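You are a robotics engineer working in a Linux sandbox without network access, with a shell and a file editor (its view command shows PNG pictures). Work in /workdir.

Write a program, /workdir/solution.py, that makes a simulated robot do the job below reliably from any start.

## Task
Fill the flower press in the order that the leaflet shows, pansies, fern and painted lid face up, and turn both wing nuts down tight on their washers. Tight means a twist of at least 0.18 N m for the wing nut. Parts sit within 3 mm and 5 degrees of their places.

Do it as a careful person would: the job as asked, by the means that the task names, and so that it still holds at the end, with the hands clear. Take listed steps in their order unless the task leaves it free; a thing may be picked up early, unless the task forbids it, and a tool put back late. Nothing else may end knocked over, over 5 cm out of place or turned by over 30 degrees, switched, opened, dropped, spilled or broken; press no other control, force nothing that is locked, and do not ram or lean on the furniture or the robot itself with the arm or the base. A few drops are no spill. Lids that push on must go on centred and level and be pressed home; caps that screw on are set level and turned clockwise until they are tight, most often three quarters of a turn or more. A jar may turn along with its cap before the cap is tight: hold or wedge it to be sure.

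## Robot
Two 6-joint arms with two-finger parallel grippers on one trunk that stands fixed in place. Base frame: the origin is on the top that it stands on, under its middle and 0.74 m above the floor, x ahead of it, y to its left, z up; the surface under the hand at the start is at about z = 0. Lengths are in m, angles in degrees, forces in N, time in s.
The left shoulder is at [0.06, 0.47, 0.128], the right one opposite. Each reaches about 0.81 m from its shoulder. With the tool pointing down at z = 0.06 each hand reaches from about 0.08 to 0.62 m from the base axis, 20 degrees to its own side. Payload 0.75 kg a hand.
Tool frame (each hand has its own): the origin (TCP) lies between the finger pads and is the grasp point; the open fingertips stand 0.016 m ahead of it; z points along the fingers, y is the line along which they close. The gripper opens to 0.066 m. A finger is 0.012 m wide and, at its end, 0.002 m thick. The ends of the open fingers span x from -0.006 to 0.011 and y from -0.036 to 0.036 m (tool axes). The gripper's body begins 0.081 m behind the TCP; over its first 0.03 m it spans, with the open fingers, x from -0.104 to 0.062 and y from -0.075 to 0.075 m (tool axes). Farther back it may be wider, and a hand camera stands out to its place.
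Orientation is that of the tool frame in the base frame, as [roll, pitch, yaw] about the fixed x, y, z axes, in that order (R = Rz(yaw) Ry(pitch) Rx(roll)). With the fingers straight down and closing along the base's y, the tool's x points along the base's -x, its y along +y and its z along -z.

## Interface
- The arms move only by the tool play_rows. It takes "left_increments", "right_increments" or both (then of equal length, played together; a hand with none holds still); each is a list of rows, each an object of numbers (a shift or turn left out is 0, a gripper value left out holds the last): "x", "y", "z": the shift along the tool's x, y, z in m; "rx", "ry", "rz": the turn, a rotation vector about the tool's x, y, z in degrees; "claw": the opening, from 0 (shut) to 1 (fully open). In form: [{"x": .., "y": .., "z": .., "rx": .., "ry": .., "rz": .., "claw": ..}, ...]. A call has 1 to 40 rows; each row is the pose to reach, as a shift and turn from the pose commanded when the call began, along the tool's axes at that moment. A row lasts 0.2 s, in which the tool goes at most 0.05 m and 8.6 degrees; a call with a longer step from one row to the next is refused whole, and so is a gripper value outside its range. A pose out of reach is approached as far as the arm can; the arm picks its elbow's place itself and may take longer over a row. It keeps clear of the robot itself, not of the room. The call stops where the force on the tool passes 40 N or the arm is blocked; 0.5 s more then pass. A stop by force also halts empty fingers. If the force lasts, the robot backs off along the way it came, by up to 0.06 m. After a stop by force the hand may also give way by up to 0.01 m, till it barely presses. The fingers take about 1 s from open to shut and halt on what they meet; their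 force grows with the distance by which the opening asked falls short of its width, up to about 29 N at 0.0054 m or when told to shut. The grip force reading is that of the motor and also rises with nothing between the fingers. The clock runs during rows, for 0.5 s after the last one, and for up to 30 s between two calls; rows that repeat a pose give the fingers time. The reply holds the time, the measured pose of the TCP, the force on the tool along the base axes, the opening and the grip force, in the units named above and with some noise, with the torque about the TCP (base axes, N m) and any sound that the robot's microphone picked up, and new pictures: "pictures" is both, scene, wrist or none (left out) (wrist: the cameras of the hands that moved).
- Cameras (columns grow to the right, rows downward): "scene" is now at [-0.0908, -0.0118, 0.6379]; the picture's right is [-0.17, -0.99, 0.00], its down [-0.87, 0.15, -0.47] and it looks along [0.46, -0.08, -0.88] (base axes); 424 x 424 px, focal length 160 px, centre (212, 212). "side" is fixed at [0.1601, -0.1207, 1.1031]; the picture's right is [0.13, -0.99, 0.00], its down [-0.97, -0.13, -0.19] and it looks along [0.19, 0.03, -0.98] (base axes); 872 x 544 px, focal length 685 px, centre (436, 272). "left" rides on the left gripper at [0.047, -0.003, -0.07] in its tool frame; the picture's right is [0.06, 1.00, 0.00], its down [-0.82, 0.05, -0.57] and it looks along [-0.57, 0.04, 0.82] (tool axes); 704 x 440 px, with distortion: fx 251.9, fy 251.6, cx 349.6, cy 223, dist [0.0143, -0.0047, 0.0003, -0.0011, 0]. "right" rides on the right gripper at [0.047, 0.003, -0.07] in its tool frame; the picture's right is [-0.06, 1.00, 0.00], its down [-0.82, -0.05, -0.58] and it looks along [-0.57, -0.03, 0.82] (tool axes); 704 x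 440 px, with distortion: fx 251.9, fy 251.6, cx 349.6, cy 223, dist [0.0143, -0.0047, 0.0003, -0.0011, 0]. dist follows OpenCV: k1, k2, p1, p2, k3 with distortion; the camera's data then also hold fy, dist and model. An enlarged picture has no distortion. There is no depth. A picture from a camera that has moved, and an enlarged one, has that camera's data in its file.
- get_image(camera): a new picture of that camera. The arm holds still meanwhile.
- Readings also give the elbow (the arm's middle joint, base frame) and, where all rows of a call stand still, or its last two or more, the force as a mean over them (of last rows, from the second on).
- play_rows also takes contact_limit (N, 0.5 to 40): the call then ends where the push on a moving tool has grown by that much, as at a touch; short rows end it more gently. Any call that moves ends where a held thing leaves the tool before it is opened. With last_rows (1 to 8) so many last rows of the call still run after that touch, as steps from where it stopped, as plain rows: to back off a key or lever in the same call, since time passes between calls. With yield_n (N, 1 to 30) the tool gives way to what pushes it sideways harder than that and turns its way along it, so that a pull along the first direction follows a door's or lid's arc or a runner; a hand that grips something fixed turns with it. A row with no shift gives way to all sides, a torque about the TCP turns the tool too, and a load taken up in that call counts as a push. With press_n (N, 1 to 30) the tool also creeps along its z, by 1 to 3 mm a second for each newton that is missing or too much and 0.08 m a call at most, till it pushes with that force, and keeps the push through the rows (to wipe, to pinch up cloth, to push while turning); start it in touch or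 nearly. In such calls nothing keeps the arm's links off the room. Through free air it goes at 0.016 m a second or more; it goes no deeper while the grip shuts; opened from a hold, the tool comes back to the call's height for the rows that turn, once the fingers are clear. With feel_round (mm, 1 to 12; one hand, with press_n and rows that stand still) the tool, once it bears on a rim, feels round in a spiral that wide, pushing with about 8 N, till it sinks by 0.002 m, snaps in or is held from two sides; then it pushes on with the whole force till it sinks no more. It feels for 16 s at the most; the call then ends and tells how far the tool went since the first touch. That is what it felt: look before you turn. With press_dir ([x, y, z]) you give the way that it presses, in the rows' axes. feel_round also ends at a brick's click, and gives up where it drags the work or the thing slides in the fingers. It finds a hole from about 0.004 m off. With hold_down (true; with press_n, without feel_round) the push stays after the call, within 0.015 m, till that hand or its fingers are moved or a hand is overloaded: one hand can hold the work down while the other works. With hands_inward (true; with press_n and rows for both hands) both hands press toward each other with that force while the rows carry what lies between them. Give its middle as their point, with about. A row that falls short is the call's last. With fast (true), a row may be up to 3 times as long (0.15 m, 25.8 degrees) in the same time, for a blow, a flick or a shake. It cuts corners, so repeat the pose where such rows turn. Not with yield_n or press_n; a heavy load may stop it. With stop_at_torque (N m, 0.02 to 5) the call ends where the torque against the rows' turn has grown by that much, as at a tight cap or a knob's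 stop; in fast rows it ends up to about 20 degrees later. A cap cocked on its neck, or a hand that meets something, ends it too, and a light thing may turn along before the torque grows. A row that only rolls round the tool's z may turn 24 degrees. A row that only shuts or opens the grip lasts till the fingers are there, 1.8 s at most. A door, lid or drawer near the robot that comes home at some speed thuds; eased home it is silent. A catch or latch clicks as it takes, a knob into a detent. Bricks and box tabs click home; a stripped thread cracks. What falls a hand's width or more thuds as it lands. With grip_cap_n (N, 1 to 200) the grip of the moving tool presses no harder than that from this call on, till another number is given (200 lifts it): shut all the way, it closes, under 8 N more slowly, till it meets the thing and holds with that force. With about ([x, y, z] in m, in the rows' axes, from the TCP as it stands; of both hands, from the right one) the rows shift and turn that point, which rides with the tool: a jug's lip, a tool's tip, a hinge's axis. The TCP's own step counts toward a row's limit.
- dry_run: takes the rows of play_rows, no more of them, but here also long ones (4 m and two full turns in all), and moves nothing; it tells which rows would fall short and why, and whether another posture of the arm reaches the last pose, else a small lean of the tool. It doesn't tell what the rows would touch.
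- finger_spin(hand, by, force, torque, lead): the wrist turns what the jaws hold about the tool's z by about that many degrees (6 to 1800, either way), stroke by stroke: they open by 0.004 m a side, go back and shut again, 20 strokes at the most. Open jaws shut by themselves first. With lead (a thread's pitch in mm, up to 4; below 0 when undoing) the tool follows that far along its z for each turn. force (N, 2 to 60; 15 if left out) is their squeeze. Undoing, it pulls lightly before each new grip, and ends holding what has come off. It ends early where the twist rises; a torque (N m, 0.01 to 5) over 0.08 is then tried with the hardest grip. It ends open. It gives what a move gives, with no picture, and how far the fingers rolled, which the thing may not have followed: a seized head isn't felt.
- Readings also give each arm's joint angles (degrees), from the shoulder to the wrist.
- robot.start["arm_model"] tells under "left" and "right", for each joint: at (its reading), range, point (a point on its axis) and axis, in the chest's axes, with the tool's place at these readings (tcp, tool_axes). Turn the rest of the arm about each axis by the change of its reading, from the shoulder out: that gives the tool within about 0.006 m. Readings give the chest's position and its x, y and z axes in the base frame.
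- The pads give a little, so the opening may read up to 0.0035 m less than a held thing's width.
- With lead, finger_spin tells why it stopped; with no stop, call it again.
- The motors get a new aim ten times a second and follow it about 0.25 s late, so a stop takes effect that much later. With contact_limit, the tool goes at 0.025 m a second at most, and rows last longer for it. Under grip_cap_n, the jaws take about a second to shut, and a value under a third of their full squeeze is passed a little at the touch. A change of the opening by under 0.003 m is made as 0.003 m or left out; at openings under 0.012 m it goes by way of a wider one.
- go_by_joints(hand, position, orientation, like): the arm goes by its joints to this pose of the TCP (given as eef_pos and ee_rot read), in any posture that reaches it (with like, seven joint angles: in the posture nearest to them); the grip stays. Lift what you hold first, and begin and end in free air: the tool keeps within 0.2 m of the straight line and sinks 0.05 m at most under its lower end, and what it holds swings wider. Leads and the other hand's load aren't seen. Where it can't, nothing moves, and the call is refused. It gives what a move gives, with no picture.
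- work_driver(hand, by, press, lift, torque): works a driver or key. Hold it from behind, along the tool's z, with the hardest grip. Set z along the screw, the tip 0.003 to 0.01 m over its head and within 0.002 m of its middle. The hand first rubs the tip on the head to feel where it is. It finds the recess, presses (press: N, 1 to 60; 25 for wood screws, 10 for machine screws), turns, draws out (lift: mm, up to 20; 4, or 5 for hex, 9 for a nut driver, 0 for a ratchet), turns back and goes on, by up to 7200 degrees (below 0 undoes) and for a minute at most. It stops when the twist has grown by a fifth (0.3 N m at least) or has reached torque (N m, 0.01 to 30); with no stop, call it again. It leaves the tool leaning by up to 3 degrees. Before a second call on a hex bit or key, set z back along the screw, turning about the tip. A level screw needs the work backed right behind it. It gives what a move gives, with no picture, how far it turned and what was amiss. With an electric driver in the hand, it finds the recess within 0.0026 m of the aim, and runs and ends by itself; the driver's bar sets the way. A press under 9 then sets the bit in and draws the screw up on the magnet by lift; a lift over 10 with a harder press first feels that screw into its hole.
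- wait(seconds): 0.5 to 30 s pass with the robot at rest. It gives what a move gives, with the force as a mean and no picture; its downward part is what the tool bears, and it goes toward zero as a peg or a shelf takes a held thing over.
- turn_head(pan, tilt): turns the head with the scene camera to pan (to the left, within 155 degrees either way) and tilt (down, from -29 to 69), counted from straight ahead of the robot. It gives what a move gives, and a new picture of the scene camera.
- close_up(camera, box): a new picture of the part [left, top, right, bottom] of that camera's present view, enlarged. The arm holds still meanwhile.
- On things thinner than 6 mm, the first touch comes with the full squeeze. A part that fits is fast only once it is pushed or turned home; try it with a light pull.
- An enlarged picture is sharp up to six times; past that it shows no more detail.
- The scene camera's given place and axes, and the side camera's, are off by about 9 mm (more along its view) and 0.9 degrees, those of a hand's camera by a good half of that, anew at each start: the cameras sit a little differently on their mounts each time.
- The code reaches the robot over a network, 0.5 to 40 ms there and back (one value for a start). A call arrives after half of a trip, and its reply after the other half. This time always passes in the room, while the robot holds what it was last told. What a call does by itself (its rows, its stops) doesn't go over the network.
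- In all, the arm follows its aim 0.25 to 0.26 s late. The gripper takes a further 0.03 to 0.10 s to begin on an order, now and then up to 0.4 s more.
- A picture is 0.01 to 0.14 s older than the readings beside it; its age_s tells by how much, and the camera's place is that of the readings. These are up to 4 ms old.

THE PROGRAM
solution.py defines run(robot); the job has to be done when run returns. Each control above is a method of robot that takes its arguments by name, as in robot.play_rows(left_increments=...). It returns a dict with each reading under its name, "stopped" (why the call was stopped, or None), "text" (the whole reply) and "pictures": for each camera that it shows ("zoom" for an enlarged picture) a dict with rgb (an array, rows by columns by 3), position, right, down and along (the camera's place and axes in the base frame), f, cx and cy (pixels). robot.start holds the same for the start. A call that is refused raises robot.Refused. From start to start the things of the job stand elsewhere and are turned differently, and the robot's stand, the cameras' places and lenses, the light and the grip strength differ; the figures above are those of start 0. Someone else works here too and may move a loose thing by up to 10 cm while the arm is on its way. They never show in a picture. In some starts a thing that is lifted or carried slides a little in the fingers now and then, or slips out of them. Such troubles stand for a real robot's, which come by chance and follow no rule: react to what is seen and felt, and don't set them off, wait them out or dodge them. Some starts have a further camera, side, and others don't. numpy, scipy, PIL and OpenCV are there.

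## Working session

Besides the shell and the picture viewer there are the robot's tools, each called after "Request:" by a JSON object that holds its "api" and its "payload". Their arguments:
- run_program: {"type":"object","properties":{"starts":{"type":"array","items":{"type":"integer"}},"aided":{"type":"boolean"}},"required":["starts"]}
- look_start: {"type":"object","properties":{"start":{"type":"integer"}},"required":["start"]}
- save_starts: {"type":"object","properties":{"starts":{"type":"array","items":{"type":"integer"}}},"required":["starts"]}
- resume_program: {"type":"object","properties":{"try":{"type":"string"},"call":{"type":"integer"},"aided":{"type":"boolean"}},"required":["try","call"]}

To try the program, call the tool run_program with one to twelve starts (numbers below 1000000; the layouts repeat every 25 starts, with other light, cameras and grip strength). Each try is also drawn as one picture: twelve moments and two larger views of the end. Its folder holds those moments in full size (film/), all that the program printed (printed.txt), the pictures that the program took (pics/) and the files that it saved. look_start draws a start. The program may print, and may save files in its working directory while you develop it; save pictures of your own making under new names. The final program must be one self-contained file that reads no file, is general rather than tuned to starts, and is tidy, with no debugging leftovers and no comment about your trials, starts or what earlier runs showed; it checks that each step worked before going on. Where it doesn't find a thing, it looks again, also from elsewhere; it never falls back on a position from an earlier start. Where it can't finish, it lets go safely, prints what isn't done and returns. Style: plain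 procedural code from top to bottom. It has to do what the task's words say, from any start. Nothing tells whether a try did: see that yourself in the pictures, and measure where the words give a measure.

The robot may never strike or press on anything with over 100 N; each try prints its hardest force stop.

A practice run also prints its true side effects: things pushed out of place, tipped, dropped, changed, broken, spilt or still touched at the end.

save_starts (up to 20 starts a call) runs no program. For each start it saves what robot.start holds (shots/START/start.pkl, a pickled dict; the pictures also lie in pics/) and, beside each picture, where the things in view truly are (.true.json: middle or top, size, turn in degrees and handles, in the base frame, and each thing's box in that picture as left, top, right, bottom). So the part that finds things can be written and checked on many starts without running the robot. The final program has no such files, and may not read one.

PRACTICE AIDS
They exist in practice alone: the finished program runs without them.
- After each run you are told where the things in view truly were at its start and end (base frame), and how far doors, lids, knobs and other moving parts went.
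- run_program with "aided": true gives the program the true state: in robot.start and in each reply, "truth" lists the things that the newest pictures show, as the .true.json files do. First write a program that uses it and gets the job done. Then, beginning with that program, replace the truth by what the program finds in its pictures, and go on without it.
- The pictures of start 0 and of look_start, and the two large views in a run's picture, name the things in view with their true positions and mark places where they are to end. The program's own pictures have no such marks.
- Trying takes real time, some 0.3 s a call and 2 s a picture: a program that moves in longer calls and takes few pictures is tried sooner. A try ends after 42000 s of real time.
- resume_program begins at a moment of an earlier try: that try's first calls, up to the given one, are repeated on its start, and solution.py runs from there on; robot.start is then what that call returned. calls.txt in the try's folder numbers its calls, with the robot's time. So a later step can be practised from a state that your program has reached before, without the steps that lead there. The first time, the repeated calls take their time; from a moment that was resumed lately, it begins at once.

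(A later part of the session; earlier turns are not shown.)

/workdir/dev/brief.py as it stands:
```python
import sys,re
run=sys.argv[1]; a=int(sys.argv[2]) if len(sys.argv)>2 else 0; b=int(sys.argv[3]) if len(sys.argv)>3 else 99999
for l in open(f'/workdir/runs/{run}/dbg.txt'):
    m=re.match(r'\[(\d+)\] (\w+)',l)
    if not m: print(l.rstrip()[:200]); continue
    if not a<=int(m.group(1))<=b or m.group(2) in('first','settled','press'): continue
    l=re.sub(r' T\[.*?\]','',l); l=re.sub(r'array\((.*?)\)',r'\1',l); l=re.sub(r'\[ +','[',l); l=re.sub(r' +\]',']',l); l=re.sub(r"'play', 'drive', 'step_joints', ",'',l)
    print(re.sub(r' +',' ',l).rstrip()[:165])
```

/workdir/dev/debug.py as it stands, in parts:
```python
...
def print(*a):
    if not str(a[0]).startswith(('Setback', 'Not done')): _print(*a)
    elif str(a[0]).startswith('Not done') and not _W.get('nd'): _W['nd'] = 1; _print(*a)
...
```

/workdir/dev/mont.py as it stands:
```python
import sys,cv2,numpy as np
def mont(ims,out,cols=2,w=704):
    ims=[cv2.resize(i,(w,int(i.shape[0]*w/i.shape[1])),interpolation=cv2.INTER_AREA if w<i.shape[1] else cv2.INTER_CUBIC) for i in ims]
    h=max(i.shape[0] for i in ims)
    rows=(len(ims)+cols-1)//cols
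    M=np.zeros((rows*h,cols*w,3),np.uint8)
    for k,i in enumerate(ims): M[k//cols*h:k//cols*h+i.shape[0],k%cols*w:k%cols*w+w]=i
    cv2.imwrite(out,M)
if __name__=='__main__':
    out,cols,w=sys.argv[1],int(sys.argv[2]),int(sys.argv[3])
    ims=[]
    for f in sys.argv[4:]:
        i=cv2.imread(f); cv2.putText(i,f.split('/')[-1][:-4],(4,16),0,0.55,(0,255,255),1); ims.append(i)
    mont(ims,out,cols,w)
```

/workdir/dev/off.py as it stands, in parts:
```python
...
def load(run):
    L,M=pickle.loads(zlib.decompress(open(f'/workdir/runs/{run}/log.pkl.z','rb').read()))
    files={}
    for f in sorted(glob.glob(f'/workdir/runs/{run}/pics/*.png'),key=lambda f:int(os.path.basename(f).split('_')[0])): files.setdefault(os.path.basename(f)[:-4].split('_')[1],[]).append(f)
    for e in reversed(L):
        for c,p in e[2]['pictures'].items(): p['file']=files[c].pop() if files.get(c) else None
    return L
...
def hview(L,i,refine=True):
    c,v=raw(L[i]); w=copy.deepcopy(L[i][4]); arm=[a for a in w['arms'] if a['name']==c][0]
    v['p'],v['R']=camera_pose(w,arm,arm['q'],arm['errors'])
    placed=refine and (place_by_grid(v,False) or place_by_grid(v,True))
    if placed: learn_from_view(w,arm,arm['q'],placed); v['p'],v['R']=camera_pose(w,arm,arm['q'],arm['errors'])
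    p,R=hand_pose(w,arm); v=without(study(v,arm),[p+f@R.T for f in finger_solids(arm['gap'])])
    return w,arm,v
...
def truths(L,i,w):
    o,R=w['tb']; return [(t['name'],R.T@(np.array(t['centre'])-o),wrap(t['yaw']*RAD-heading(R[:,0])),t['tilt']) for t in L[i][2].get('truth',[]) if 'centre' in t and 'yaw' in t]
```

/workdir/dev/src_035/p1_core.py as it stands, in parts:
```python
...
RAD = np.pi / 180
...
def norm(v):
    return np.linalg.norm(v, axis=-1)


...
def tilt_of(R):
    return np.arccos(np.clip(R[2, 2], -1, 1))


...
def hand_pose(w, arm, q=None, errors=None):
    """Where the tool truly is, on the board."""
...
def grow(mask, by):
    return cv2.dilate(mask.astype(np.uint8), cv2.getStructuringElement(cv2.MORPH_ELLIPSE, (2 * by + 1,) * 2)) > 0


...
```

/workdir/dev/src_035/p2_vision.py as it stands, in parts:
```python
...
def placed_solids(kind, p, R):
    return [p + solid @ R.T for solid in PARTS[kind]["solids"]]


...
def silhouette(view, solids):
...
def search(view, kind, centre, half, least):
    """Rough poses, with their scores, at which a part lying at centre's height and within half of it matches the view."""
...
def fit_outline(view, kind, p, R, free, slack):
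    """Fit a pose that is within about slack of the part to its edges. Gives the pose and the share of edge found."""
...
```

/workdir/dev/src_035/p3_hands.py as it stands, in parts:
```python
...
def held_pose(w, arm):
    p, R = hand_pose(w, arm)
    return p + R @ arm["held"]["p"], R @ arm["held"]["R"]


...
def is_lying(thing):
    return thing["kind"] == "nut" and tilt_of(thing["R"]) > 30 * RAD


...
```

View /workdir/pics/a2.png

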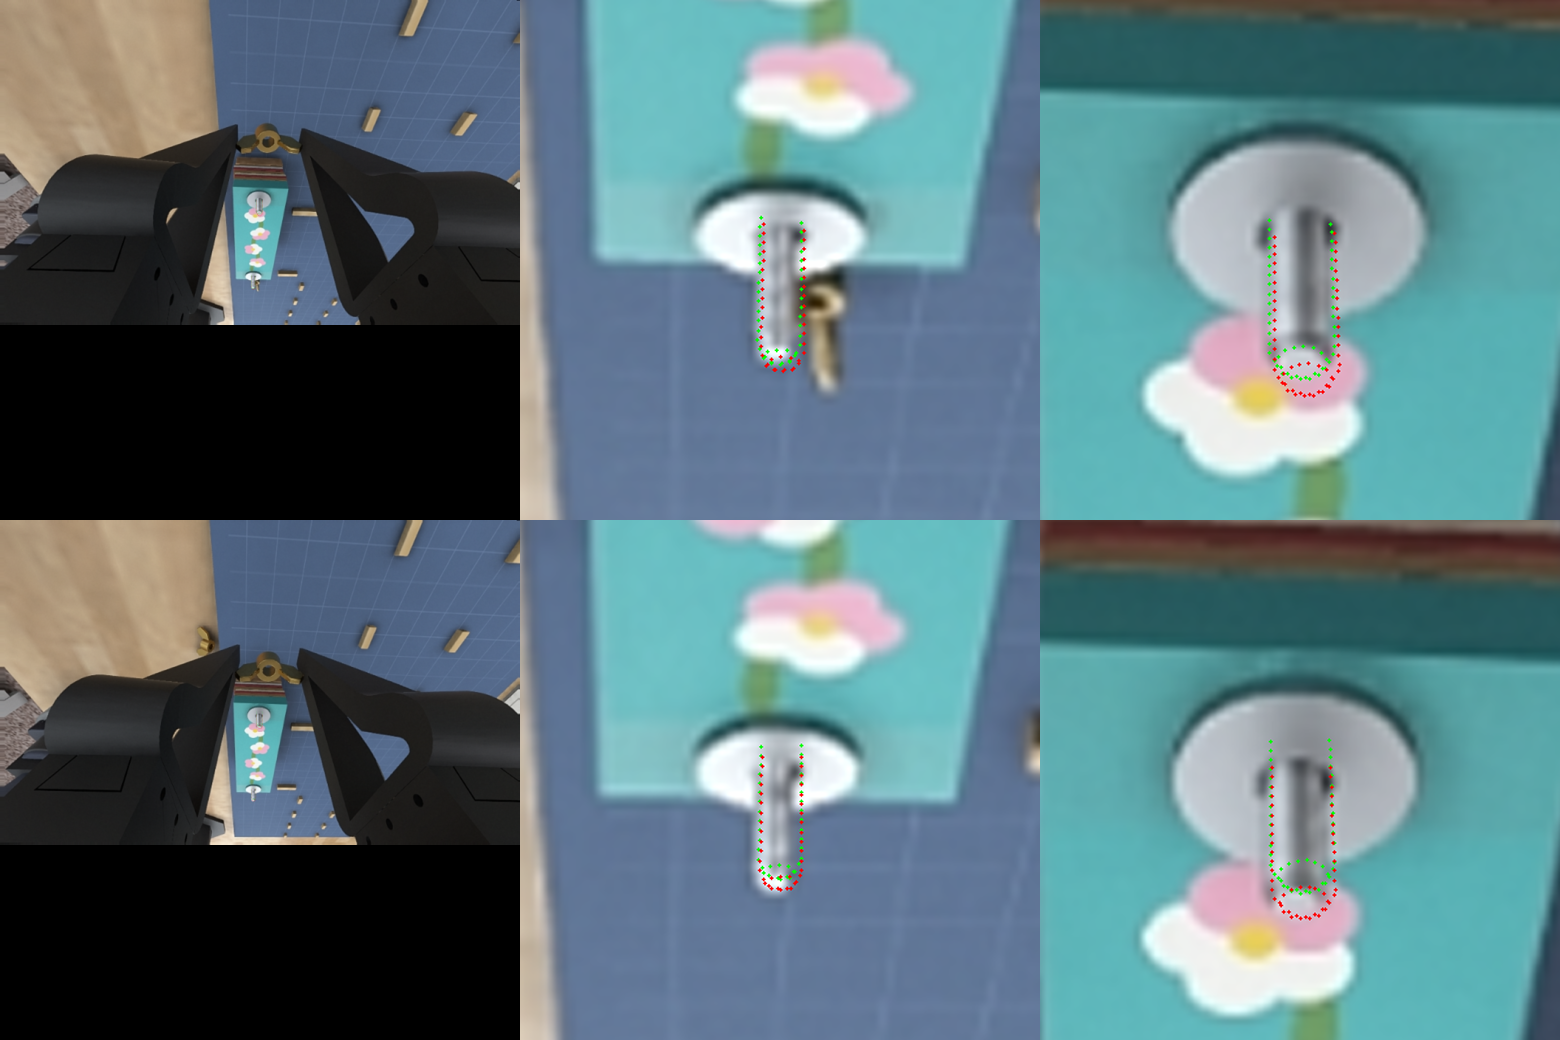

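View /workdir/pics/a1.png

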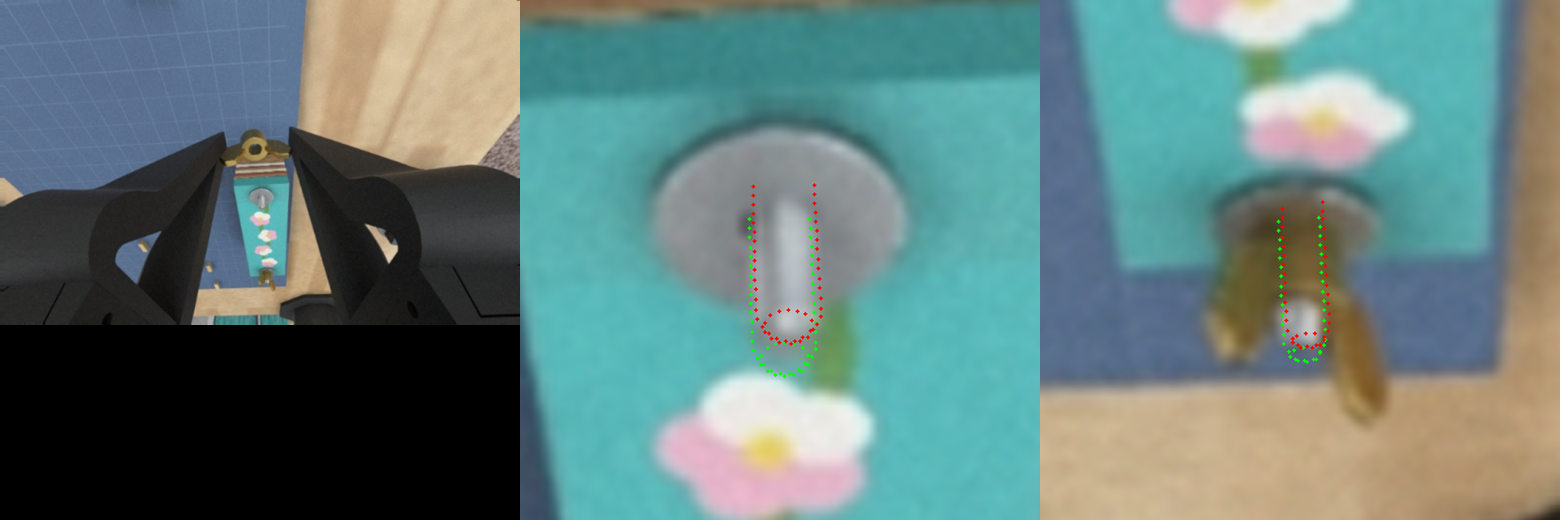

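```bash
cd /workdir && cat > dev/t50.py <<'E'
import re,glob,sys,numpy as np
np.set_printoptions(precision=1,suppress=True)
def vec(s): return np.array([float(x) for x in s.split()])
for f in sorted(sum((glob.glob(f'runs/{r}_start*/dbg.txt') for r in sys.argv[1:]),[])):
    step='';L=open(f).read().splitlines()
    for i,l in enumerate(L):
        if 'MARK next' in l: step=l.split('next: ')[1].split(' t=')[0]
        m=re.match(r'\[(\d+)\] studs (\S+) \[(.*?)\] (\S+)',l)
        if m and ('washer' in step or 'nut' in step):
            b=re.match(r'\[(\d+)\] body (\S+) \[(.*?)\] (\S+) \| \[(.*?)\] y(\S+)',L[i-1])
            if not b: continue
            t=vec(b.group(5))[:2]; ty=float(b.group(6))%180
            side=1 if 'left' in step else -1
            ax=lambda y:side*80*np.array([np.cos(np.radians(y)),np.sin(np.radians(y))])
            rest=' '.join(L[i+1:i+12])
            h=re.search(r'hold (\S+) moved (\S+) \[(.*?)\] z \[(.*?)\] at \[(.*?)\] tilt \[(.*?)\] \| \[(.*?)\] y\S+ t(\S+)',rest)
            s=re.search(r'settled (\d+) \[(.*?)\]',rest)
            he=''
            if h:
                c=vec(h.group(5))[:2]+np.radians(vec(h.group(6)))*(10 if 'nut' in step else 1.5)
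                he=f"held err {c-vec(h.group(7))[:2]} dz {vec(h.group(5))[2]+(10 if 'nut' in step else 1.5)-vec(h.group(7))[2]:.1f} tilt est {np.hypot(*vec(h.group(6))):.0f} true {h.group(8)}"
            print(f[5:16].strip('/'),m.group(1),step[11:22],m.group(2),'stud err',vec(m.group(3))[:2]-t,'body',vec(b.group(3))[:2]-t,he,'settle',s and vec(s.group(2)),'LOST' if 'SETBACK' in rest else '')
E
python3 dev/t50.py 031 035
```

```text
031_start10 601 left washer 0.91 stud err [1.  0.3] body [ 0.9 -0.3] held err [ 0.8 -0.1] dz 0.0 tilt est 0 true 1 settle [-0.   0.4] 
031_start10 636 right washe 0.94 stud err [-0.3 -0.6] body [0.7 1.4] held err [-0.1  1.3] dz -1.7 tilt est 0 true 0 settle [ 0.3 -0. ] LOST
031_start10 687 right washe 0.94 stud err [-0.1 -0.4] body [0.7 0.1] held err [0.6 1. ] dz -1.6 tilt est 0 true 179 settle [0.3 0.2] 
031_start10 754 left wing n 0.95 stud err [1.3 0.2] body [ 1.  -1.6] held err [ 0.1 -0.6] dz -0.8 tilt est 0 true 1 settle [ 0.2 -0.4] 
031_start10 912 right wing  0.90 stud err [-0.3  0. ] body [-0.2  1.7] held err [0.3 0.2] dz -1.0 tilt est 0 true 1 settle [0.  0.6] 
031_start11 600 left washer 0.69 stud err [0.3 0.1] body [-0.5 -1.4] held err [-0.1  0.3] dz 0.8 tilt est 0 true 0 settle [ 0.2 -0.3] 
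031_start11 638 right washe 0.84 stud err [-1.6 -0.7] body [-0.8 -1. ] held err [-0.2 -0.6] dz 0.3 tilt est 0 true 1 settle [-0.2  0.1] 
031_start11 676 left wing n 0.72 stud err [-0.6  0.3] body [-0.2 -1.1] held err [ 0.8 -0.6] dz -0.8 tilt est 0 true 0 settle [ 0.3 -0.1] LOST
031_start11 722 left wing n 0.93 stud err [0.4 0.7] body [-0.7 -0.8] held err [ 0.  -0.5] dz -1.1 tilt est 0 true 0 settle [ 0.2 -0.4] 
031_start11 927 right wing  0.75 stud err [-0.2 -0.5] body [-0.2  0.7] held err [-0.4  0.5] dz -1.8 tilt est 1 true 6 settle [-0.1  0.4] LOST
031_start11 968 right wing  0.70 stud err [ 2.9 -2.4] body [-0.2  0.8] held err [-0.3  0. ] dz -0.9 tilt est 0 true 1 settle [-0.5 -0.2] LOST
031_start11 1012 right wing  0.69 stud err [-3.  -1.2] body [-0.3  1.1] held err [0.4 0.6] dz -1.0 tilt est 0 true 0 settle [-0.1 -0.3] LOST
031_start11 1052 right wing  0.68 stud err [ 3.  -2.4] body [-0.3  0.7] held err [0.1 0.2] dz -1.7 tilt est 0 true 0 settle [-0.1 -0.4] LOST
031_start11 1094 right wing  0.69 stud err [-0.4 -0.2] body [-0.3  1.1] held err [0.7 0.2] dz -1.3 tilt est 0 true 2 settle [-0.3  0.3] 
031_start12 472 left washer 0.76 stud err [0.7 0.1] body [ 0.2 -1.1] held err [0.1 0. ] dz 1.0 tilt est 1 true 1 settle [ 0.3 -0.3] 
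031_start12 509 right washe 1.00 stud err [-0.3 -0.2] body [-0.2  0.1] held err [0.1 0.4] dz -1.0 tilt est 0 true 0 settle [0.4 0.3] 
031_start12 548 left wing n 0.98 stud err [ 1.3 -0.3] body [ 0.5 -1.5] held err [ 0.4 -0.6] dz -0.3 tilt est 0 true 1 settle [ 0.2 -0.4] LOST
031_start12 587 left wing n 0.94 stud err [1.1 0.3] body [ 0.4 -0.6] held err [0.5 0. ] dz -0.7 tilt est 0 true 0 settle [0.4 0.1] 
031_start12 730 right wing  0.86 stud err [-0.4 -0.1] body [-0.5  1.4] held err [-0.3  0. ] dz -0.9 tilt est 0 true 1 settle [-0.2  0.4] 
031_start14 523 left washer 0.82 stud err [0.2 0.4] body [-0.6 -0.6] held err [-0.2  0.6] dz 1.0 tilt est 0 true 0 settle [-0.1 -0.1] 
031_start14 561 right washe 0.94 stud err [ 0.3 -0.9] body [-0.8 -0.7] held err [ 0.4 -0.1] dz 0.1 tilt est 0 true 0 settle [ 0.  -0.3] 
031_start14 596 left wing n 0.94 stud err [-0.1 -0.4] body [-0.5 -1.6] held err [-0.3 -0.2] dz -0.4 tilt est 0 true 1 settle [ 0.4 -0. ] 
031_start14 738 right wing  0.84 stud err [-0.4 -0.1] body [-0.5  1.2] held err [-0.4  0.8] dz -0.4 tilt est 0 true 6 settle [0.1 0.3] 
031_start7 463 left washer 0.73 stud err [-0.5  0.2] body [-0.4 -0.1] held err [-0.   0.3] dz -0.3 tilt est 1 true 0 settle [0.3 0. ] 
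031_start7 501 right washe 0.75 stud err [ 0.2 -0.2] body [-0.1 -0.3] held err [0.6 0.5] dz -0.9 tilt est 0 true 0 settle [ 0.2 -0.3] 
031_start7 543 left wing n 0.91 stud err [ 0.  -0.4] body [ 0.1 -1.9] held err [-0.2 -0.8] dz -0.4 tilt est 0 true 1 settle [-0.2  0.2] 
031_start7 691 right wing  0.85 stud err [-0.1  0.2] body [0.4 3.1] held err [ 0.1 -0.3] dz 0.2 tilt est 0 true 0 settle [0.4 0.2] 
031_start8 548 left washer 0.76 stud err [0.8 0.5] body [ 0.  -1.7] held err [0.6 0.4] dz 0.5 tilt est 0 true 0 settle [0.2 0.4] 
031_start8 584 right washe 0.86 stud err [-0.4  0. ] body [-0.1 -0.7] held err [-0.3  0.2] dz -1.0 tilt est 0 true 1 settle [ 0.4 -0.4] 
031_start8 623 left wing n 0.91 stud err [0.8 0.7] body [-0.3 -0.8] held err [ 1.9 -8.4] dz -7.2 tilt est 0 true 20 settle [-0.2  0.2] LOST
031_start8 669 left wing n 0.94 stud err [0.5 0.6] body [-0.5 -0.9] held err [0.7 0.2] dz -0.6 tilt est 0 true 0 settle [-0.1  0.3] 
031_start8 883 right wing  0.86 stud err [-0.4 -0.5] body [-0.7  0.9] held err [-0.5  0.5] dz 0.0 tilt est 0 true 2 settle [ 0.2 -0.1] 
035_start13 456 left washer 0.58 stud err [ 0.7 -0.4] body [-0.5 -1.2] held err [ 0.1 -0.9] dz -0.8 tilt est 8 true 1 settle [0.1 0.1] 
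035_start13 498 right washe 0.57 stud err [ 0.2 -1.2] body [-0.9 -1.2] held err [0.6 0.2] dz -0.4 tilt est 1 true 1 settle [-0.3  0.6] 
035_start13 513 right washe 0.60 stud err [ 0.4 -0.9] body [-0.6 -1. ] held err [ 0.4 -0.6] dz 1.5 tilt est 1 true 7 settle [ 0.  -0.4] 
035_start13 554 left wing n 0.81 stud err [0.  0.6] body [-1.1 -1. ] held err [ 0.7 -0.3] dz -0.1 tilt est 0 true 0 settle [-0.5  0. ] 
035_start13 567 left wing n 0.88 stud err [-0.3 -0.3] body [-1.3 -0.8] held err [ 0.8 -0.6] dz 0.1 tilt est 7 true 6 settle [0.2 0.4] 
035_start13 708 right wing  0.73 stud err [-0.4  0. ] body [-0.6 -0.8] held err [ 0.8 -0. ] dz -0.2 tilt est 0 true 0 settle [0.3 0.3] 
035_start15 508 left washer 0.67 stud err [0.1 0.4] body [1.3 0.1] held err [0.3 0.2] dz 0.1 tilt est 0 true 1 settle [ 0.1 -0.5] 
035_start15 546 right washe 0.62 stud err [0.6 0.5] body [1.6 0.6] held err [0.6 0.1] dz -0.6 tilt est 0 true 0 settle [-0.4  0.1] 
035_start15 587 left wing n 0.82 stud err [0.5 0.6] body [ 1.  -1.6] held err [0.1 0.2] dz -1.5 tilt est 1 true 5 settle [ 0.1 -0.5] LOST
035_start15 665 left wing n 0.75 stud err [1.1 4. ] body [1.4 0.6] held err [0.  0.2] dz -1.1 tilt est 0 true 1 settle [ 0.5 -0.3] LOST
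035_start16 571 left washer 0.61 stud err [-0.2 -0.7] body [-1.2 -0.4] held err [0.5 0.1] dz -0.6 tilt est 1 true 1 settle [0.5 0.2] 
035_start16 610 right washe 0.66 stud err [-0.2 -0.9] body [-1.  -0.1] held err [ 0.6 -0.1] dz 0.2 tilt est 0 true 0 settle [-0.4 -0.4] 
035_start16 649 left wing n 0.86 stud err [-0.2 -0.4] body [-1.3  0.1] held err [ 0.9 -0.8] dz -0.6 tilt est 0 true 1 settle [ 0.1 -0.1] 
035_start16 802 right wing  0.70 stud err [0.4 1.1] body [-0.2 -3.1] held err [-0.2  0.1] dz 0.5 tilt est 6 true 7 settle [-0.4  0. ] LOST
035_start17 482 left washer 0.71 stud err [0.8 0.3] body [ 1.9 -0.2] held err [0.1 0. ] dz -0.2 tilt est 0 true 1 settle [ 0.4 -0.3] 
035_start17 519 right washe 0.64 stud err [ 0.3 -1.5] body [ 1.5 -0.4] held err [0.1 0.5] dz -0.8 tilt est 0 true 0 settle [-0.4 -0.1] 
035_start17 557 left wing n 0.91 stud err [ 0.8 -0.1] body [ 2.  -1.8] held err [ 0.  -0.5] dz -0.4 tilt est 0 true 1 settle [0.3 0. ] 
035_start17 700 right wing  0.72 stud err [ 0.4 -4.2] body [ 0.7 -0.4] held err [-0.  -0.1] dz 0.2 tilt est 0 true 2 settle [-0.4  0.3] 
035_start17 712 right wing  0.85 stud err [ 0.4 -0.1] body [ 0.6 -1.9] held err [0.3 0.5] dz -0.4 tilt est 9 true 9 settle [0.2 0.4] 
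035_start18 463 left washer 0.68 stud err [-0.6 -0.8] body [0.6 0.4] held err [ 0.1 -0.2] dz 0.1 tilt est 0 true 1 settle [ 0.2 -0.3] 
035_start18 505 right washe 0.67 stud err [ 0.  -1.2] body [0.4 0.3] held err [0.2 0.2] dz -1.3 tilt est 1 true 1 settle [-0.1 -0.5] 
035_start18 516 right washe 0.64 stud err [ 0.3 -0.7] body [0.  1.4] held err [-0.  -0.4] dz -1.0 tilt est 6 true 4 settle [-0.5  0.3] 
035_start18 556 left wing n 0.90 stud err [-0.4 -0.9] body [-0.3 -2.5] held err [ 0.6 -0.8] dz -0.5 tilt est 0 true 0 settle [-0.2  0.4] 
035_start18 699 right wing  0.60 stud err [ 0.8 -0.7] body [-0.4 -0.3] held err [ 0.6 -0.5] dz -0.8 tilt est 5 true 5 settle [ 0.4 -0.4] 
035_start19 468 left washer 0.71 stud err [-0.4 -0.1] body [-0.7 -0.7] held err [ 0.1 -0.5] dz -0.4 tilt est 1 true 1 settle [-0.  -0.3] 
035_start19 506 right washe 0.51 stud err [-0.7 -0.9] body [-1.  -0.7] held err [-0.3  0.6] dz -1.2 tilt est 0 true 1 settle [0.3 0.2] 
035_start19 545 left wing n 0.87 stud err [-0.2  0.2] body [-0.4 -1.8] held err [ 0.4 -0.2] dz -0.2 tilt est 0 true 1 settle [ 0.2 -0.4] 
035_start19 686 right wing  0.68 stud err [-0.6  2.7] body [ 0.3 -1. ] held err [-0.3  0.2] dz -0.3 tilt est 0 true 0 settle [-0.1  0.5] 
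035_start19 701 right wing  0.72 stud err [-0.8 -4.7] body [ 0.5 -1.5] held err [ 0.1 -0.3] dz 0.1 tilt est 4 true 6 settle [0.5 0.1] 
035_start19 712 right wing  0.75 stud err [-0.5  0.3] body [ 0.4 -2.3] held err [0.  0.2] dz -1.1 tilt est 4 true 4 settle [0.1 0.2] 
```

```bash
cd /workdir && cat dev/m_nut.py; python3 dev/brief.py 035_start17 | grep -A14 "next: put on the left wing nut" | cut -c1-170
```

```text
def lay(w, arm, nut, k):
    # take an upright nut with a leaning hand and lay it on its side
    options = [tool_down(heading(nut["R"][:, 0]) + yaw, -20 * RAD) for yaw in (0, np.pi)]
    A = max(options, key=lambda A: ease(w, arm, nut["p"] + 0.03 * UP, A))
    set_fingers(w, arm, 0.05)
    travel(w, arm, nut["p"], A)
    nut, _ = look_closer(w, arm, nut, 0.03)
    p = nut["p"] + 0.0151 * UP - A @ (PAD - [0, 0, 0.005])
    settle(w, arm, p, A, 0.016, within=0.001); dip(w, arm, p[2]); set_fingers(w, arm, 0, 15)
    p, R = hand_pose(w, arm)
    arm["held"] = dict(kind="nut", p=R.T @ (nut["p"] - p), R=R.T @ nut["R"], gap=arm["gap"], origin=nut)
    spot = np.array([-0.135, arm["side"] * (0.2 + 0.05 * np.sin(2.1 * k)), MAT])
    opts = [tool_down((137 * k + 20 * j) * RAD, 45 * RAD) for j in range(18)]
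    R = next(A for A in opts if ease(w, arm, spot + 0.03 * UP, A) > 8 * RAD and ease(w, arm, spot + 0.1 * UP, A) > 0)
    set_down(w, arm, spot - R @ arm["held"]["p"], R)
def main(w, resumed):
    get_bearings(w); survey(w); find_press(w)
    for k in range(_N):
        try:
            get_bearings(w); survey(w)
            nuts = sorted(in_view(w, "nut", w["views"])[:2], key=lambda n: -n["p"][1])
            say('nuts', [('%.2f' % t['score'], middle_of(t)[:2] * 1000, round(tilt_of(t['R']) / RAD)) for t in nuts], trs(w, 'nut'))
            lying = [(n, a) for n, a in zip(nuts, w["arms"]) if is_lying(n)]
            if lying: shift_part(w, *lying[0])
            else:
                for n, a in zip(nuts, w["arms"]): lay(w, a, n, k + a["side"]); park(w, a)
        except (Setback, w["robot"].Refused) as s:
            say('SETBACK', s); free_hands(w)
_N = 11
[534] MARK next: put on the left wing nut t=904 cpu=94
[539] located nut [('0.80', [-126.3, 333.3]), ('0.62', [-129.3, -112.5])]
[543] closer nut 0.74 [-125.7 333.6 22.9] tilt 0 roll 0 | [-125.8 333.6 23.] y14 t0
[548] closer nut 0.81 [-125.8 333.5 22.9] tilt 0 roll 0 | [-125.8 333.6 23.] y14 t0
[553] gripped l p[-126.5 334.2 33.2] yaw-76.3 z[-0. 0.7] gap33.3 gf10.0 F[1.6 -2.4 -0.2] miss [-0.7 0.7 -0.8] merit 0
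[557] hold 0.96 moved 1.4 [-1.2 0.3 18.8] z [0.7 0.] at [-146.6 276.7 102.8] tilt [0.2 0.1] | [-147.1 277.4 113.] y1 t1
[557] body 0.91 [-143.9 108.4 13.] 89.9 | [-145.9 110.2 50.] y90 t0
[557] studs 0.91 [-145.1 110.1 13.] 89.9
[560] hold 0.96 moved 0.3 [-1.3 0.2 19.] z [0.7 0.] at [-145.6 190.7 100.6] tilt [0.1 0.3] | [-145.6 191.3 111.] y1 t1
[562] over l p[-144.9 191.1 112.8] yaw-90.2 z[0.6 -0.9] gap33.3 gf12.7 F[2.2 -3. -0.8] [-144.5 189.4 93.9] 89.2
[563] dipped l p[-145.2 192.3 97.3] yaw-90.3 z[-0.1 1.2] gap32.9 gf15.8 F[-3.2 7.8 0.4] [-145. 191.3 78.2] 89.2
[565] hold 0.90 moved 0.7 [-1.4 0.2 18.4] z [0.7 0.] at [-144.8 191.2 78.8] tilt [0.1 -0.5] | [-144.6 191.2 89.] y-0 t0
[571] seated nut 0.96 0.80 [-0.5 2.4 5.2] [-0.1 0.1] | [-145.5 193.3 88.] y-129 t0
[572] MARK next: tighten the left wing nut t=972 cpu=102
[581] body 0.94 [-144.6 113.7 13.] 90.0 | [-145.8 113.2 50.] y90 t0
```

```bash
cd /workdir && ls runs | tr '\n' ' ' && for f in runs/02[5-9]_start*/dbg.txt runs/03[015]_start*/dbg.txt; do grep -H SETBACK $f | sed 's/runs\///; s/\/dbg.txt:/ /; s/SETBACK//' | cut -c1-110; done | awk '{k=$1; $2=""; if ($0!=p) print; p=$0}' | head -90
```

```text
004_start0 005_start0 005_start1 005_start10 005_start13 006_start2 006_start3 006_start4 006_start5 006_start6 006_start7 007_start0 008_start0 008_start3 009_start0 010_start0 011_start0 012_start0 013_start1 013_start15 013_start4 013_start9 014_start0 014_start4 015_start4 016_start4 017_start4 018_start4 019_start4 020_start4 021_start4 022_start4 023_start4 024_start4 025_start4 026_start4 027_start0 027_start4 027_start9 028_start0 028_start1 028_start2 028_start3 028_start5 028_start9 029_start3 029_start6 030_start6 031_start10 031_start11 031_start12 031_start14 031_start7 031_start8 032_start10 033_start10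 034_start10 035_start13 035_start15 035_start16 035_start17 035_start18 035_start19 027_start0  the right arm was stopped: stopped in row 5 (right hand): the held thing left the tool; the c
027_start0  the left arm was stopped: stopped in row 4 (left hand): the held thing left the tool; the co
027_start4  the hand's camera does not show the press where it was
027_start4  the hand's camera does not show the nut where it was seen before
027_start4  the hand's camera does not show the press where it was
027_start4  the hand's camera does not show the nut where it was seen before
027_start4  the hand's camera does not show the press where it was
027_start9  the fingers shut to 9 mm, not on the nut
027_start9  the right arm was stopped: stopped in row 6 (right hand): the held thing left the tool; the c
027_start9  the right arm was stopped: stopped in row 4 (right hand): the held thing left the tool; the
027_start9  the hand's camera does not show the press where it was
028_start0  the hand's camera does not show the nut where it was seen before
028_start0  the washer is not seen between the fingers
028_start0  neither hand can grip the nut where it lies
028_start1  the fingers shut to 16 mm, not on the nut
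028_start1  the right arm was stopped: stopped in row 5 (right hand): the held thing left the tool; the c
028_start1  the left arm was stopped: stopped in row 5 (left hand): the held thing left the tool; the co
028_start1  the left arm was stopped: stopped in row 4 (left hand): the held thing left the tool; the co
028_start1  the washer is not seen between the fingers
028_start1  the washer is not seen in its place on the press
028_start1  the hand's camera does not show the washer where it was seen before
028_start1  neither hand can grip the washer where it lies
028_start1  the hand's camera does not show the washer where it was seen before
028_start1  no camera shows the washer
028_start2  the left arm was stopped: stopped in row 5 (left hand): the held thing left the tool; the com
028_start2  the right arm was stopped: stopped in row 4 (right hand): the held thing left the tool; the
028_start2  neither hand can grip the washer where it lies
028_start3  the left arm was stopped: stopped in row 4 (left hand): the held thing left the tool; the co
028_start3  the left arm was stopped: stopped in row 8 (left hand): the held thing left the tool; the co
028_start3  the left arm does not reach [ 0.2 -0.1 0.1]
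028_start5  neither hand can grip the nut where it lies
028_start9  the right arm was stopped: stopped in row 7 (right hand): the held thing left the tool; the c
028_start9  the left arm was stopped: stopped in row 7 (left hand): the held thing left the tool; the co
028_start9  the card is not seen in its place on the press
028_start9  the hand's camera does not show the press where it was
029_start3  neither hand can grip the nut where it lies
029_start3  the fingers shut to 48 mm, not on the card
029_start3  the hand's camera does not show the card where it was seen before
029_start3  neither hand can grip the nut where it lies
029_start3  the hand's camera does not show the nut where it was seen before
029_start3  the fingers shut to 28 mm, not on the nut
029_start3  the hand's camera does not show the nut where it was seen before
029_start3  the left arm was stopped: stopped in row 4 (left hand): the held thing left the tool; the co
029_start3  the hand's camera does not show the nut where it was seen before
029_start6  the right arm was stopped: stopped in row 6 (right hand): the held thing left the tool; the c
029_start6  the right arm was stopped: stopped in row 3 (right hand): the held thing left the tool; the
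029_start6  the fingers shut to 0 mm, not on the nut
029_start6  the right arm was stopped: stopped in row 3 (right hand): the held thing left the tool; the
029_start6  the fingers shut to 9 mm, not on the nut
029_start6  the fingers shut to 0 mm, not on the nut
029_start6  the fingers shut to 27 mm, not on the nut
029_start6  the fingers shut to 0 mm, not on the nut
029_start6  the fingers shut to 13 mm, not on the nut
029_start6  the washer is no longer between the fingers
029_start6  the washer is not seen in its place on the press
031_start10  the felt does not go onto the studs
031_start10  the right arm was stopped: stopped in row 7 (right hand): the held thing left the tool; the
031_start10  the washer is not seen in its place on the press
031_start11  the left arm was stopped: stopped in row 6 (left hand): the held thing left the tool; the co
031_start11  the left arm was stopped: stopped in row 14 (left hand): the held thing left the tool; the
031_start11  the felt is not seen in its place on the press
031_start11  the nut does not go onto the studs
031_start12  the nut does not go onto the studs
031_start8  the nut is not seen between the fingers
031_start8  the nut does not go onto the studs
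035_start15  the card is not seen sitting right between the fingers
035_start15  the nut is no longer between the fingers
035_start15  the nut is not seen in its place on the press
035_start15  the nut is no longer between the fingers
035_start15  the nut is not seen in its place on the press
035_start15  neither hand can grip the nut where it lies
035_start16  the right arm was stopped: stopped in row 7 (right hand): the held thing left the tool; the
035_start16  the felt is not seen in its place on the press
035_start16  the nut is no longer between the fingers
035_start16  the nut is not seen in its place on the press
035_start16  no camera shows the nut
035_start16  the hand's camera does not show the nut where it was seen before
035_start16  no camera shows the nut
035_start16  the hand's camera does not show the nut where it was seen before
035_start16  no camera shows the nut
035_start17  the left arm was stopped: stopped in row 7 (left hand): the held thing left the tool; the c
035_start17  the felt is not seen in its place on the press
```

```bash
cd /workdir && cat > dev/t51.py <<'E'
exec(open('dev/off.py').read())
for f in sorted(glob.glob('runs/02[7-9]_start*/log.pkl.z')+glob.glob('runs/03[015]_start*/log.pkl.z')):
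    L,M=pickle.loads(zlib.decompress(open(f,'rb').read()))
    for i,e in enumerate(L):
        s=e[2].get('stopped')
        if s and 'left the tool' in s:
            h='left' if 'left_increments' in e[1] else 'right'
            snap=next((x[4] for x in L[i::-1] if x[4]),None)
            print(f[5:16].strip('/'),i,[x for x in e[3] if x not in('play','drive','step_joints')][:4],s[11:18],len(e[1][h+'_increments']),np.array(e[2][h+'_eef_pos'])*1000,'from',np.array(L[i-1][2].get(h+'_eef_pos',[0,0,0]))*1000,'gap %.0f'%(L[i-1][2].get(h+'_finger_gap',0)*1000), e[2].get('sound'))
E
python3 dev/t51.py
```

```text
027_start0 78 ['rise', 'lift_clear', 'travel', 'set_down'] row 5 ( 5 [ 243.1 -191.   117.3] from [0 0 0] gap 0 None
027_start0 165 ['rise', 'shift_part', 'ready_a_nut', 'move_press'] row 4 ( 4 [256.4 180.9  60.5] from [257.8 179.7  29.3] gap 35 None
027_start9 50 ['set_fingers', 'take', 'shift_part', 'ready_a_nut'] row 1 ( 3 [ 253.6 -372.4   34. ] from [ 253.5 -374.5   33.9] gap 49 None
027_start9 80 ['move', 'lower', 'set_down', 'set_aside'] row 6 ( 6 [ 235.5 -244.1   30. ] from [ 235.8 -243.8   40.1] gap 34 None
027_start9 105 ['rise', 'shift_part', 'ready_a_nut', 'move_press'] row 4 ( 4 [ 225.8 -117.9   50.7] from [ 230.4 -116.4   31.7] gap 34 None
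027_start9 133 ['rise', 'shift_part', 'ready_a_nut', 'move_press'] row 4 ( 4 [230.2 -99.3  52.5] from [232.  -97.5  31.1] gap 34 None
028_start1 46 ['set_fingers', 'take', 'shift_part', 'ready_a_nut'] row 2 ( 3 [ 228.9 -302.8   28.2] from [ 228.4 -303.3   28.2] gap 49 None
028_start1 94 ['move', 'lower', 'set_down', 'set_aside'] row 5 ( 5 [ 248.8 -230.7   39.6] from [ 248.5 -231.8   50.7] gap 34 None
028_start1 140 ['move', 'travel', 'set_down', 'set_aside'] row 5 ( 19 [255.8  34.3 124.3] from [258.8  -8.1 117.4] gap 34 None
028_start1 220 ['move', 'lower', 'set_down', 'set_aside'] row 4 ( 5 [254.8 159.2  37.1] from [254.8 159.2  50.3] gap 34 None
028_start2 56 ['move', 'lower', 'set_down', 'set_aside'] row 5 ( 5 [219.6 226.4  33.6] from [221.1 228.   43.8] gap 34 None
028_start2 100 ['rise', 'shift_part', 'ready_a_nut', 'move_press'] row 4 ( 4 [ 235.  -251.9   54.9] from [ 236.3 -251.6   33.4] gap 34 None
028_start3 103 ['rise', 'shift_part', 'ready_a_nut', 'move_press'] row 4 ( 4 [245.4 178.   57.8] from [246.3 177.5  27.5] gap 34 None
028_start3 157 ['rise', 'shift_part', 'ready_a_nut', 'move_press'] row 4 ( 4 [250.5 216.3  56.5] from [250.  215.4  27.7] gap 34 None
028_start3 445 ['move', 'lower', 'slide_down', 'thread_on'] row 8 ( 9 [230.1  35.2  63.9] from [0 0 0] gap 0 None
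028_start9 56 ['move', 'lower', 'set_down', 'set_aside'] row 7 ( 7 [ 236.6 -234.3   27.5] from [ 235.9 -234.4   37.4] gap 34 None
028_start9 299 ['rise', 'lift_clear', 'travel', 'bring_over'] row 7 ( 7 [353.1 285.4 115.5] from [356.4 285.9  35.2] gap 53 None
029_start3 908 ['rise', 'shift_part', 'add_to_stud', 'next_step'] row 4 ( 4 [263.9 191.4  51.8] from [264.9 193.2  30.8] gap 32 None
029_start6 91 ['rise', 'lift_clear', 'travel', 'set_down'] row 6 ( 6 [222.2 -45.1 119.4] from [0 0 0] gap 0 None
029_start6 113 ['rise', 'shift_part', 'ready_a_nut', 'move_press'] row 3 ( 3 [231.  -34.7  54.3] from [230.9 -34.   34.5] gap 32 None
029_start6 136 ['rise', 'shift_part', 'ready_a_nut', 'move_press'] row 3 ( 3 [235.6 -32.4  52.1] from [239.3 -32.9  33.2] gap 34 None
029_start6 181 ['rise', 'shift_part', 'ready_a_nut', 'move_press'] row 3 ( 3 [247.7 -25.7  59.2] from [247.2 -25.3  33.9] gap 35 None
029_start6 204 ['set_fingers', 'let_go', 'free_hands', 'do_job'] row 3 ( 3 [227.7 470.3 338.1] from [228.8 470.7 337.2] gap 66 None
031_start10 645 ['move', 'thread_on', 'add_to_stud', 'next_step'] row 7 ( 7 [223.1 -76.3  85. ] from [0 0 0] gap 0 None
031_start11 90 ['rise', 'lift_clear', 'travel', 'set_down'] row 6 ( 6 [229.8  -5.8 111.8] from [0 0 0] gap 0 None
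031_start11 443 ['move', 'travel', 'bring_over', 'thread_on'] row 14  22 [292.5 110.5 116.1] from [359.2 274.3 118.7] gap 53 None
031_start8 97 ['rise', 'lift_clear', 'free_hands', 'do_job'] row 6 ( 6 [ 210.9 -262.9  120.7] from [ 209.3 -262.    64. ] gap 9 None
035_start16 293 ['rise', 'lift_clear', 'travel', 'bring_over'] row 7 ( 7 [ 413.1 -300.6  124. ] from [ 415.2 -301.4   37. ] gap 53 None
035_start17 331 ['rise', 'lift_clear', 'travel', 'bring_over'] row 7 ( 7 [321.8 298.4 121.6] from [322.8 298.3  36.2] gap 54 None
```

```bash
cd /workdir && cat > dev/t52.py <<'E'
"""upright nut in the fingers: fit with swing freedom vs truth"""
exec(open('dev/off.py').read())
for run in sys.argv[1:]:
    L=load(run)
    for i,e in enumerate(L):
        if e[0]!='get_image' or not e[4]: continue
        c=e[1]['camera']; a=[a for a in e[4]['arms'] if a['name']==c]
        if not a or not a[0]['held'] or a[0]['held']['kind']!='nut' or is_lying(a[0]['held']['origin']) or 'bring_over' not in e[3]: continue
        w,arm,v=hview(L,i); held=arm['held']; p,R=hand_pose(w,arm); before=held_pose(w,arm)
        T=sorted([t for t in truths(L,i,w) if 'wing nut' in t[0]],key=lambda t:norm(t[1]-before[0]))
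        if not T: continue
        v=dict(v,seen=v['seen']|grow(silhouette(v,placed_solids('nut',*before)),6))
        free=np.kron(np.eye(2),R)*[0.003,0.001,0.006,0,0,3*RAD]
        p1,R1,s1=fit_outline(v,'nut',*before,free,0.002)
        lever=R1@np.array([0,0,0.0151])
        for k,angle in enumerate((4,6)): free[:,3+k]=np.r_[np.cross(lever,R[:,k]),R[:,k]]*angle*RAD
        p2,R2,s2=fit_outline(v,'nut',p1,R1,free,0.0015)
        print(run[4:],i,'fixed %.2f'%s1,(p1+R1[:,2]*.01-T[0][1])@R*1000,'free %.2f'%s2,(p2+R2[:,2]*.01-T[0][1])@R*1000,'tilt in tool',R2[:,2]@R[:,:2]/RAD,'abs %.1f'%(tilt_of(R2)/RAD),'true',T[0][3])
E
python3 dev/t52.py 035_start13 035_start15 035_start16 035_start17 035_start18 035_start19 031_start11 031_start14 2>&1 | cut -c1-170
```

```text
start13 554 fixed 0.95 [-0.5  1.   0.4] free 0.95 [-0.2  1.1 -0.2] tilt in tool [1.4 0.7] abs 1.3 true 0
start13 557 fixed 0.94 [-0.4  0.7  0.1] free 0.96 [-0.1  0.7 -0.2] tilt in tool [1.2 0.2] abs 1.0 true 0
start13 567 fixed 0.89 [-0.3  0.7  0.3] free 0.90 [-0.2  0.7  0.1] tilt in tool [7.4 0.7] abs 7.9 true 7
start13 570 fixed 0.95 [-0.6  0.8  0. ] free 0.95 [-0.4  0.8 -0.2] tilt in tool [7.4 0.9] abs 7.3 true 6
start13 708 fixed 0.95 [ 0.1 -0.2  0.6] free 0.96 [ 0.3 -0.2  0.4] tilt in tool [ 0.7 -0.3] abs 0.7 true 0
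start13 711 fixed 0.93 [ 0.  -0.7  0.2] free 0.94 [ 0.2 -0.7 -0.1] tilt in tool [ 0.7 -0.4] abs 0.6 true 0
start15 587 fixed 0.91 [-0.4 -0.6  0.5] free 0.95 [-0.2 -0.6  0. ] tilt in tool [0.3 3. ] abs 2.9 true 5
start15 590 fixed 0.88 [0.2 0.1 1.5] free 0.97 [0.7 0.1 0.8] tilt in tool [1.  3.5] abs 3.9 true 5
start15 665 fixed 0.95 [ 0.4 -0.5  0.4] free 0.95 [ 0.5 -0.5  0.1] tilt in tool [1.  0.6] abs 1.8 true 1
start15 668 fixed 0.94 [0.3 0.  1.1] free 0.94 [0.4 0.  0.8] tilt in tool [1.4 0.5] abs 1.5 true 1
start16 649 fixed 0.91 [-0.5  0.1  0. ] free 0.91 [-0.3  0.1 -0.2] tilt in tool [1.1 0.2] abs 1.2 true 0
start16 652 fixed 0.92 [-0.9  0.9  0.6] free 0.93 [-0.8  0.9  0.4] tilt in tool [ 0.9 -0.2] abs 0.8 true 1
start16 802 fixed 0.71 [-0.2 -0.4 -0.2] free 0.90 [-0.3 -0.5  0.1] tilt in tool [0.2 4. ] abs 3.9 true 7
start16 805 fixed 0.95 [-0.1  0.2 -0.5] free 0.97 [ 0.1  0.3 -0.8] tilt in tool [0.7 7.1] abs 7.1 true 7
start17 557 fixed 0.96 [-0.7  0.5  0.2] free 0.96 [-0.4  0.5 -0.3] tilt in tool [ 1.6 -0.8] abs 1.2 true 1
start17 560 fixed 0.96 [-0.5  0.   0.4] free 0.96 [-0.3 -0.  -0. ] tilt in tool [ 1.3 -0.9] abs 1.2 true 1
start17 700 fixed 0.88 [-0.  -0.   0.3] free 0.90 [0.2 0.  0. ] tilt in tool [1.4 0.8] abs 1.6 true 1
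start17 703 fixed 0.95 [ 0.2  0.1 -0.2] free 0.96 [ 0.4  0.1 -0.6] tilt in tool [1.3 1. ] abs 1.5 true 2
start17 712 fixed 0.86 [ 0.2 -0.5  0.2] free 0.85 [ 0.2 -0.5  0.3] tilt in tool [ 5.5 -7.4] abs 9.4 true 9
start17 715 fixed 0.93 [-0.5 -0.4  0.5] free 0.92 [-0.4 -0.4  0.4] tilt in tool [ 6.2 -7.6] abs 9.6 true 9
start18 556 fixed 0.95 [-0.2  0.5 -0.1] free 0.95 [-0.   0.5 -0.5] tilt in tool [1.4 0.3] abs 1.2 true 0
start18 559 fixed 0.92 [-0.8  0.6  0.5] free 0.93 [-0.6  0.6  0.3] tilt in tool [1.1 0.2] abs 0.7 true 0
start18 699 fixed 0.78 [-0.4 -0.6  1. ] free 0.86 [-0.3 -0.5  0.9] tilt in tool [ 0.7 -3.2] abs 3.4 true 5
start18 702 fixed 0.93 [ 0.4 -0.7  0.9] free 0.92 [ 0.7 -0.7  0.3] tilt in tool [ 1.7 -5.3] abs 5.6 true 5
start19 545 fixed 0.94 [ 0.1 -0.3 -0.2] free 0.94 [ 0.4 -0.3 -0.7] tilt in tool [1.6 0.5] abs 1.6 true 0
start19 548 fixed 0.94 [-0.2  0.5  0.2] free 0.95 [-0.   0.5 -0.1] tilt in tool [ 1.4 -0. ] abs 1.3 true 1
start19 686 fixed 0.81 [-0.1  0.  -0.2] free 0.85 [ 0.4  0.1 -0.9] tilt in tool [1.5 0. ] abs 1.3 true 0
start19 689 fixed 0.91 [-0.3  0.4  0.3] free 0.92 [ 0.1  0.4 -0.2] tilt in tool [1.2 0.1] abs 1.1 true 0
start19 701 fixed 0.89 [ 0.3  0.2 -0.1] free 0.88 [-0.1  0.2  0.6] tilt in tool [-5.   0.5] abs 4.8 true 6
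start19 704 fixed 0.94 [ 0.3 -0.1 -0.1] free 0.94 [ 0.1 -0.2  0.2] tilt in tool [-4.2  0.4] abs 4.4 true 6
start19 712 fixed 0.88 [-0.3  0.2  0.6] free 0.89 [-0.3  0.1  0.6] tilt in tool [-3.2  0. ] abs 2.9 true 3
start19 715 fixed 0.94 [-0.3  0.   1.1] free 0.94 [-0.   0.   0.8] tilt in tool [-2.4  0.3] abs 2.5 true 4
start11 676 fixed 0.90 [0.1 0.7 0.2] free 0.89 [ 0.3  0.7 -0.3] tilt in tool [0.7 0.6] abs 1.0 true 0
start11 679 fixed 0.93 [-0.7  0.8  0.9] free 0.95 [-0.3  0.8  0.2] tilt in tool [1. 0.] abs 0.8 true 0
start11 722 fixed 0.89 [-0.5  0.3  0.6] free 0.90 [-0.1  0.3 -0.1] tilt in tool [0.7 0.6] abs 1.2 true 1
start11 725 fixed 0.95 [-0.4  0.   0.9] free 0.96 [-0.1  0.1  0.4] tilt in tool [0.6 0.1] abs 0.9 true 0
start11 927 fixed 0.74 [-0.3  0.6  1.1] free 0.86 [-0.1  0.6  0.9] tilt in tool [ 1.5 -3.3] abs 3.4 true 6
start11 930 fixed 0.71 [-0.6  0.2  1.8] free 0.91 [-0.1  0.2  1.2] tilt in tool [ 1.9 -4.2] abs 4.8 true 6
start11 968 fixed 0.90 [-0.   0.4  0.9] free 0.92 [0.3 0.4 0.4] tilt in tool [ 1.7 -1.3] abs 1.8 true 1
start11 971 fixed 0.87 [-0.2  0.3  1.3] free 0.91 [0.3 0.2 0.4] tilt in tool [ 1.7 -0.8] abs 1.7 true 1
start11 1012 fixed 0.93 [-0.3  0.2  0.9] free 0.92 [-0.1  0.3  0.5] tilt in tool [1.7 0.2] abs 1.2 true 0
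start11 1015 fixed 0.89 [-0.3 -0.4  0.3] free 0.93 [ 0.1 -0.4 -0.2] tilt in tool [1.9 0.3] abs 1.3 true 0
start11 1052 fixed 0.91 [-0.5 -0.1  1.3] free 0.92 [-0.2 -0.   0.8] tilt in tool [ 1.4 -0.8] abs 1.9 true 0
start11 1055 fixed 0.89 [-0.  -0.1  1.2] free 0.88 [ 0.3 -0.1  0.7] tilt in tool [ 1.1 -0.2] abs 1.3 true 0
start11 1094 fixed 0.88 [-0.1 -0.3  0.7] free 0.89 [ 0.1 -0.3  0.3] tilt in tool [1.7 1.1] abs 1.7 true 2
start11 1097 fixed 0.89 [-0.2 -0.6  1.2] free 0.91 [ 0.1 -0.5  0.8] tilt in tool [1.8 1.3] abs 1.8 true 2
start14 596 fixed 0.91 [-0.6 -0.   0.1] free 0.92 [-0.2  0.  -0.8] tilt in tool [1.5 1.2] abs 2.2 true 1
start14 599 fixed 0.92 [-0.3 -0.3  0.4] free 0.95 [ 0.2 -0.2 -0.4] tilt in tool [1.3 0.8] abs 1.8 true 1
start14 738 fixed 0.73 [-0.1 -0.5 -0.3] free 0.95 [ 0.2 -0.5 -0.4] tilt in tool [ 1.5 -4.6] abs 4.8 true 6
start14 741 fixed 0.72 [-0.3  0.3 -0.3] free 0.94 [ 0.1  0.2 -0.6] tilt in tool [ 1.3 -4.9] abs 5.3 true 6
```

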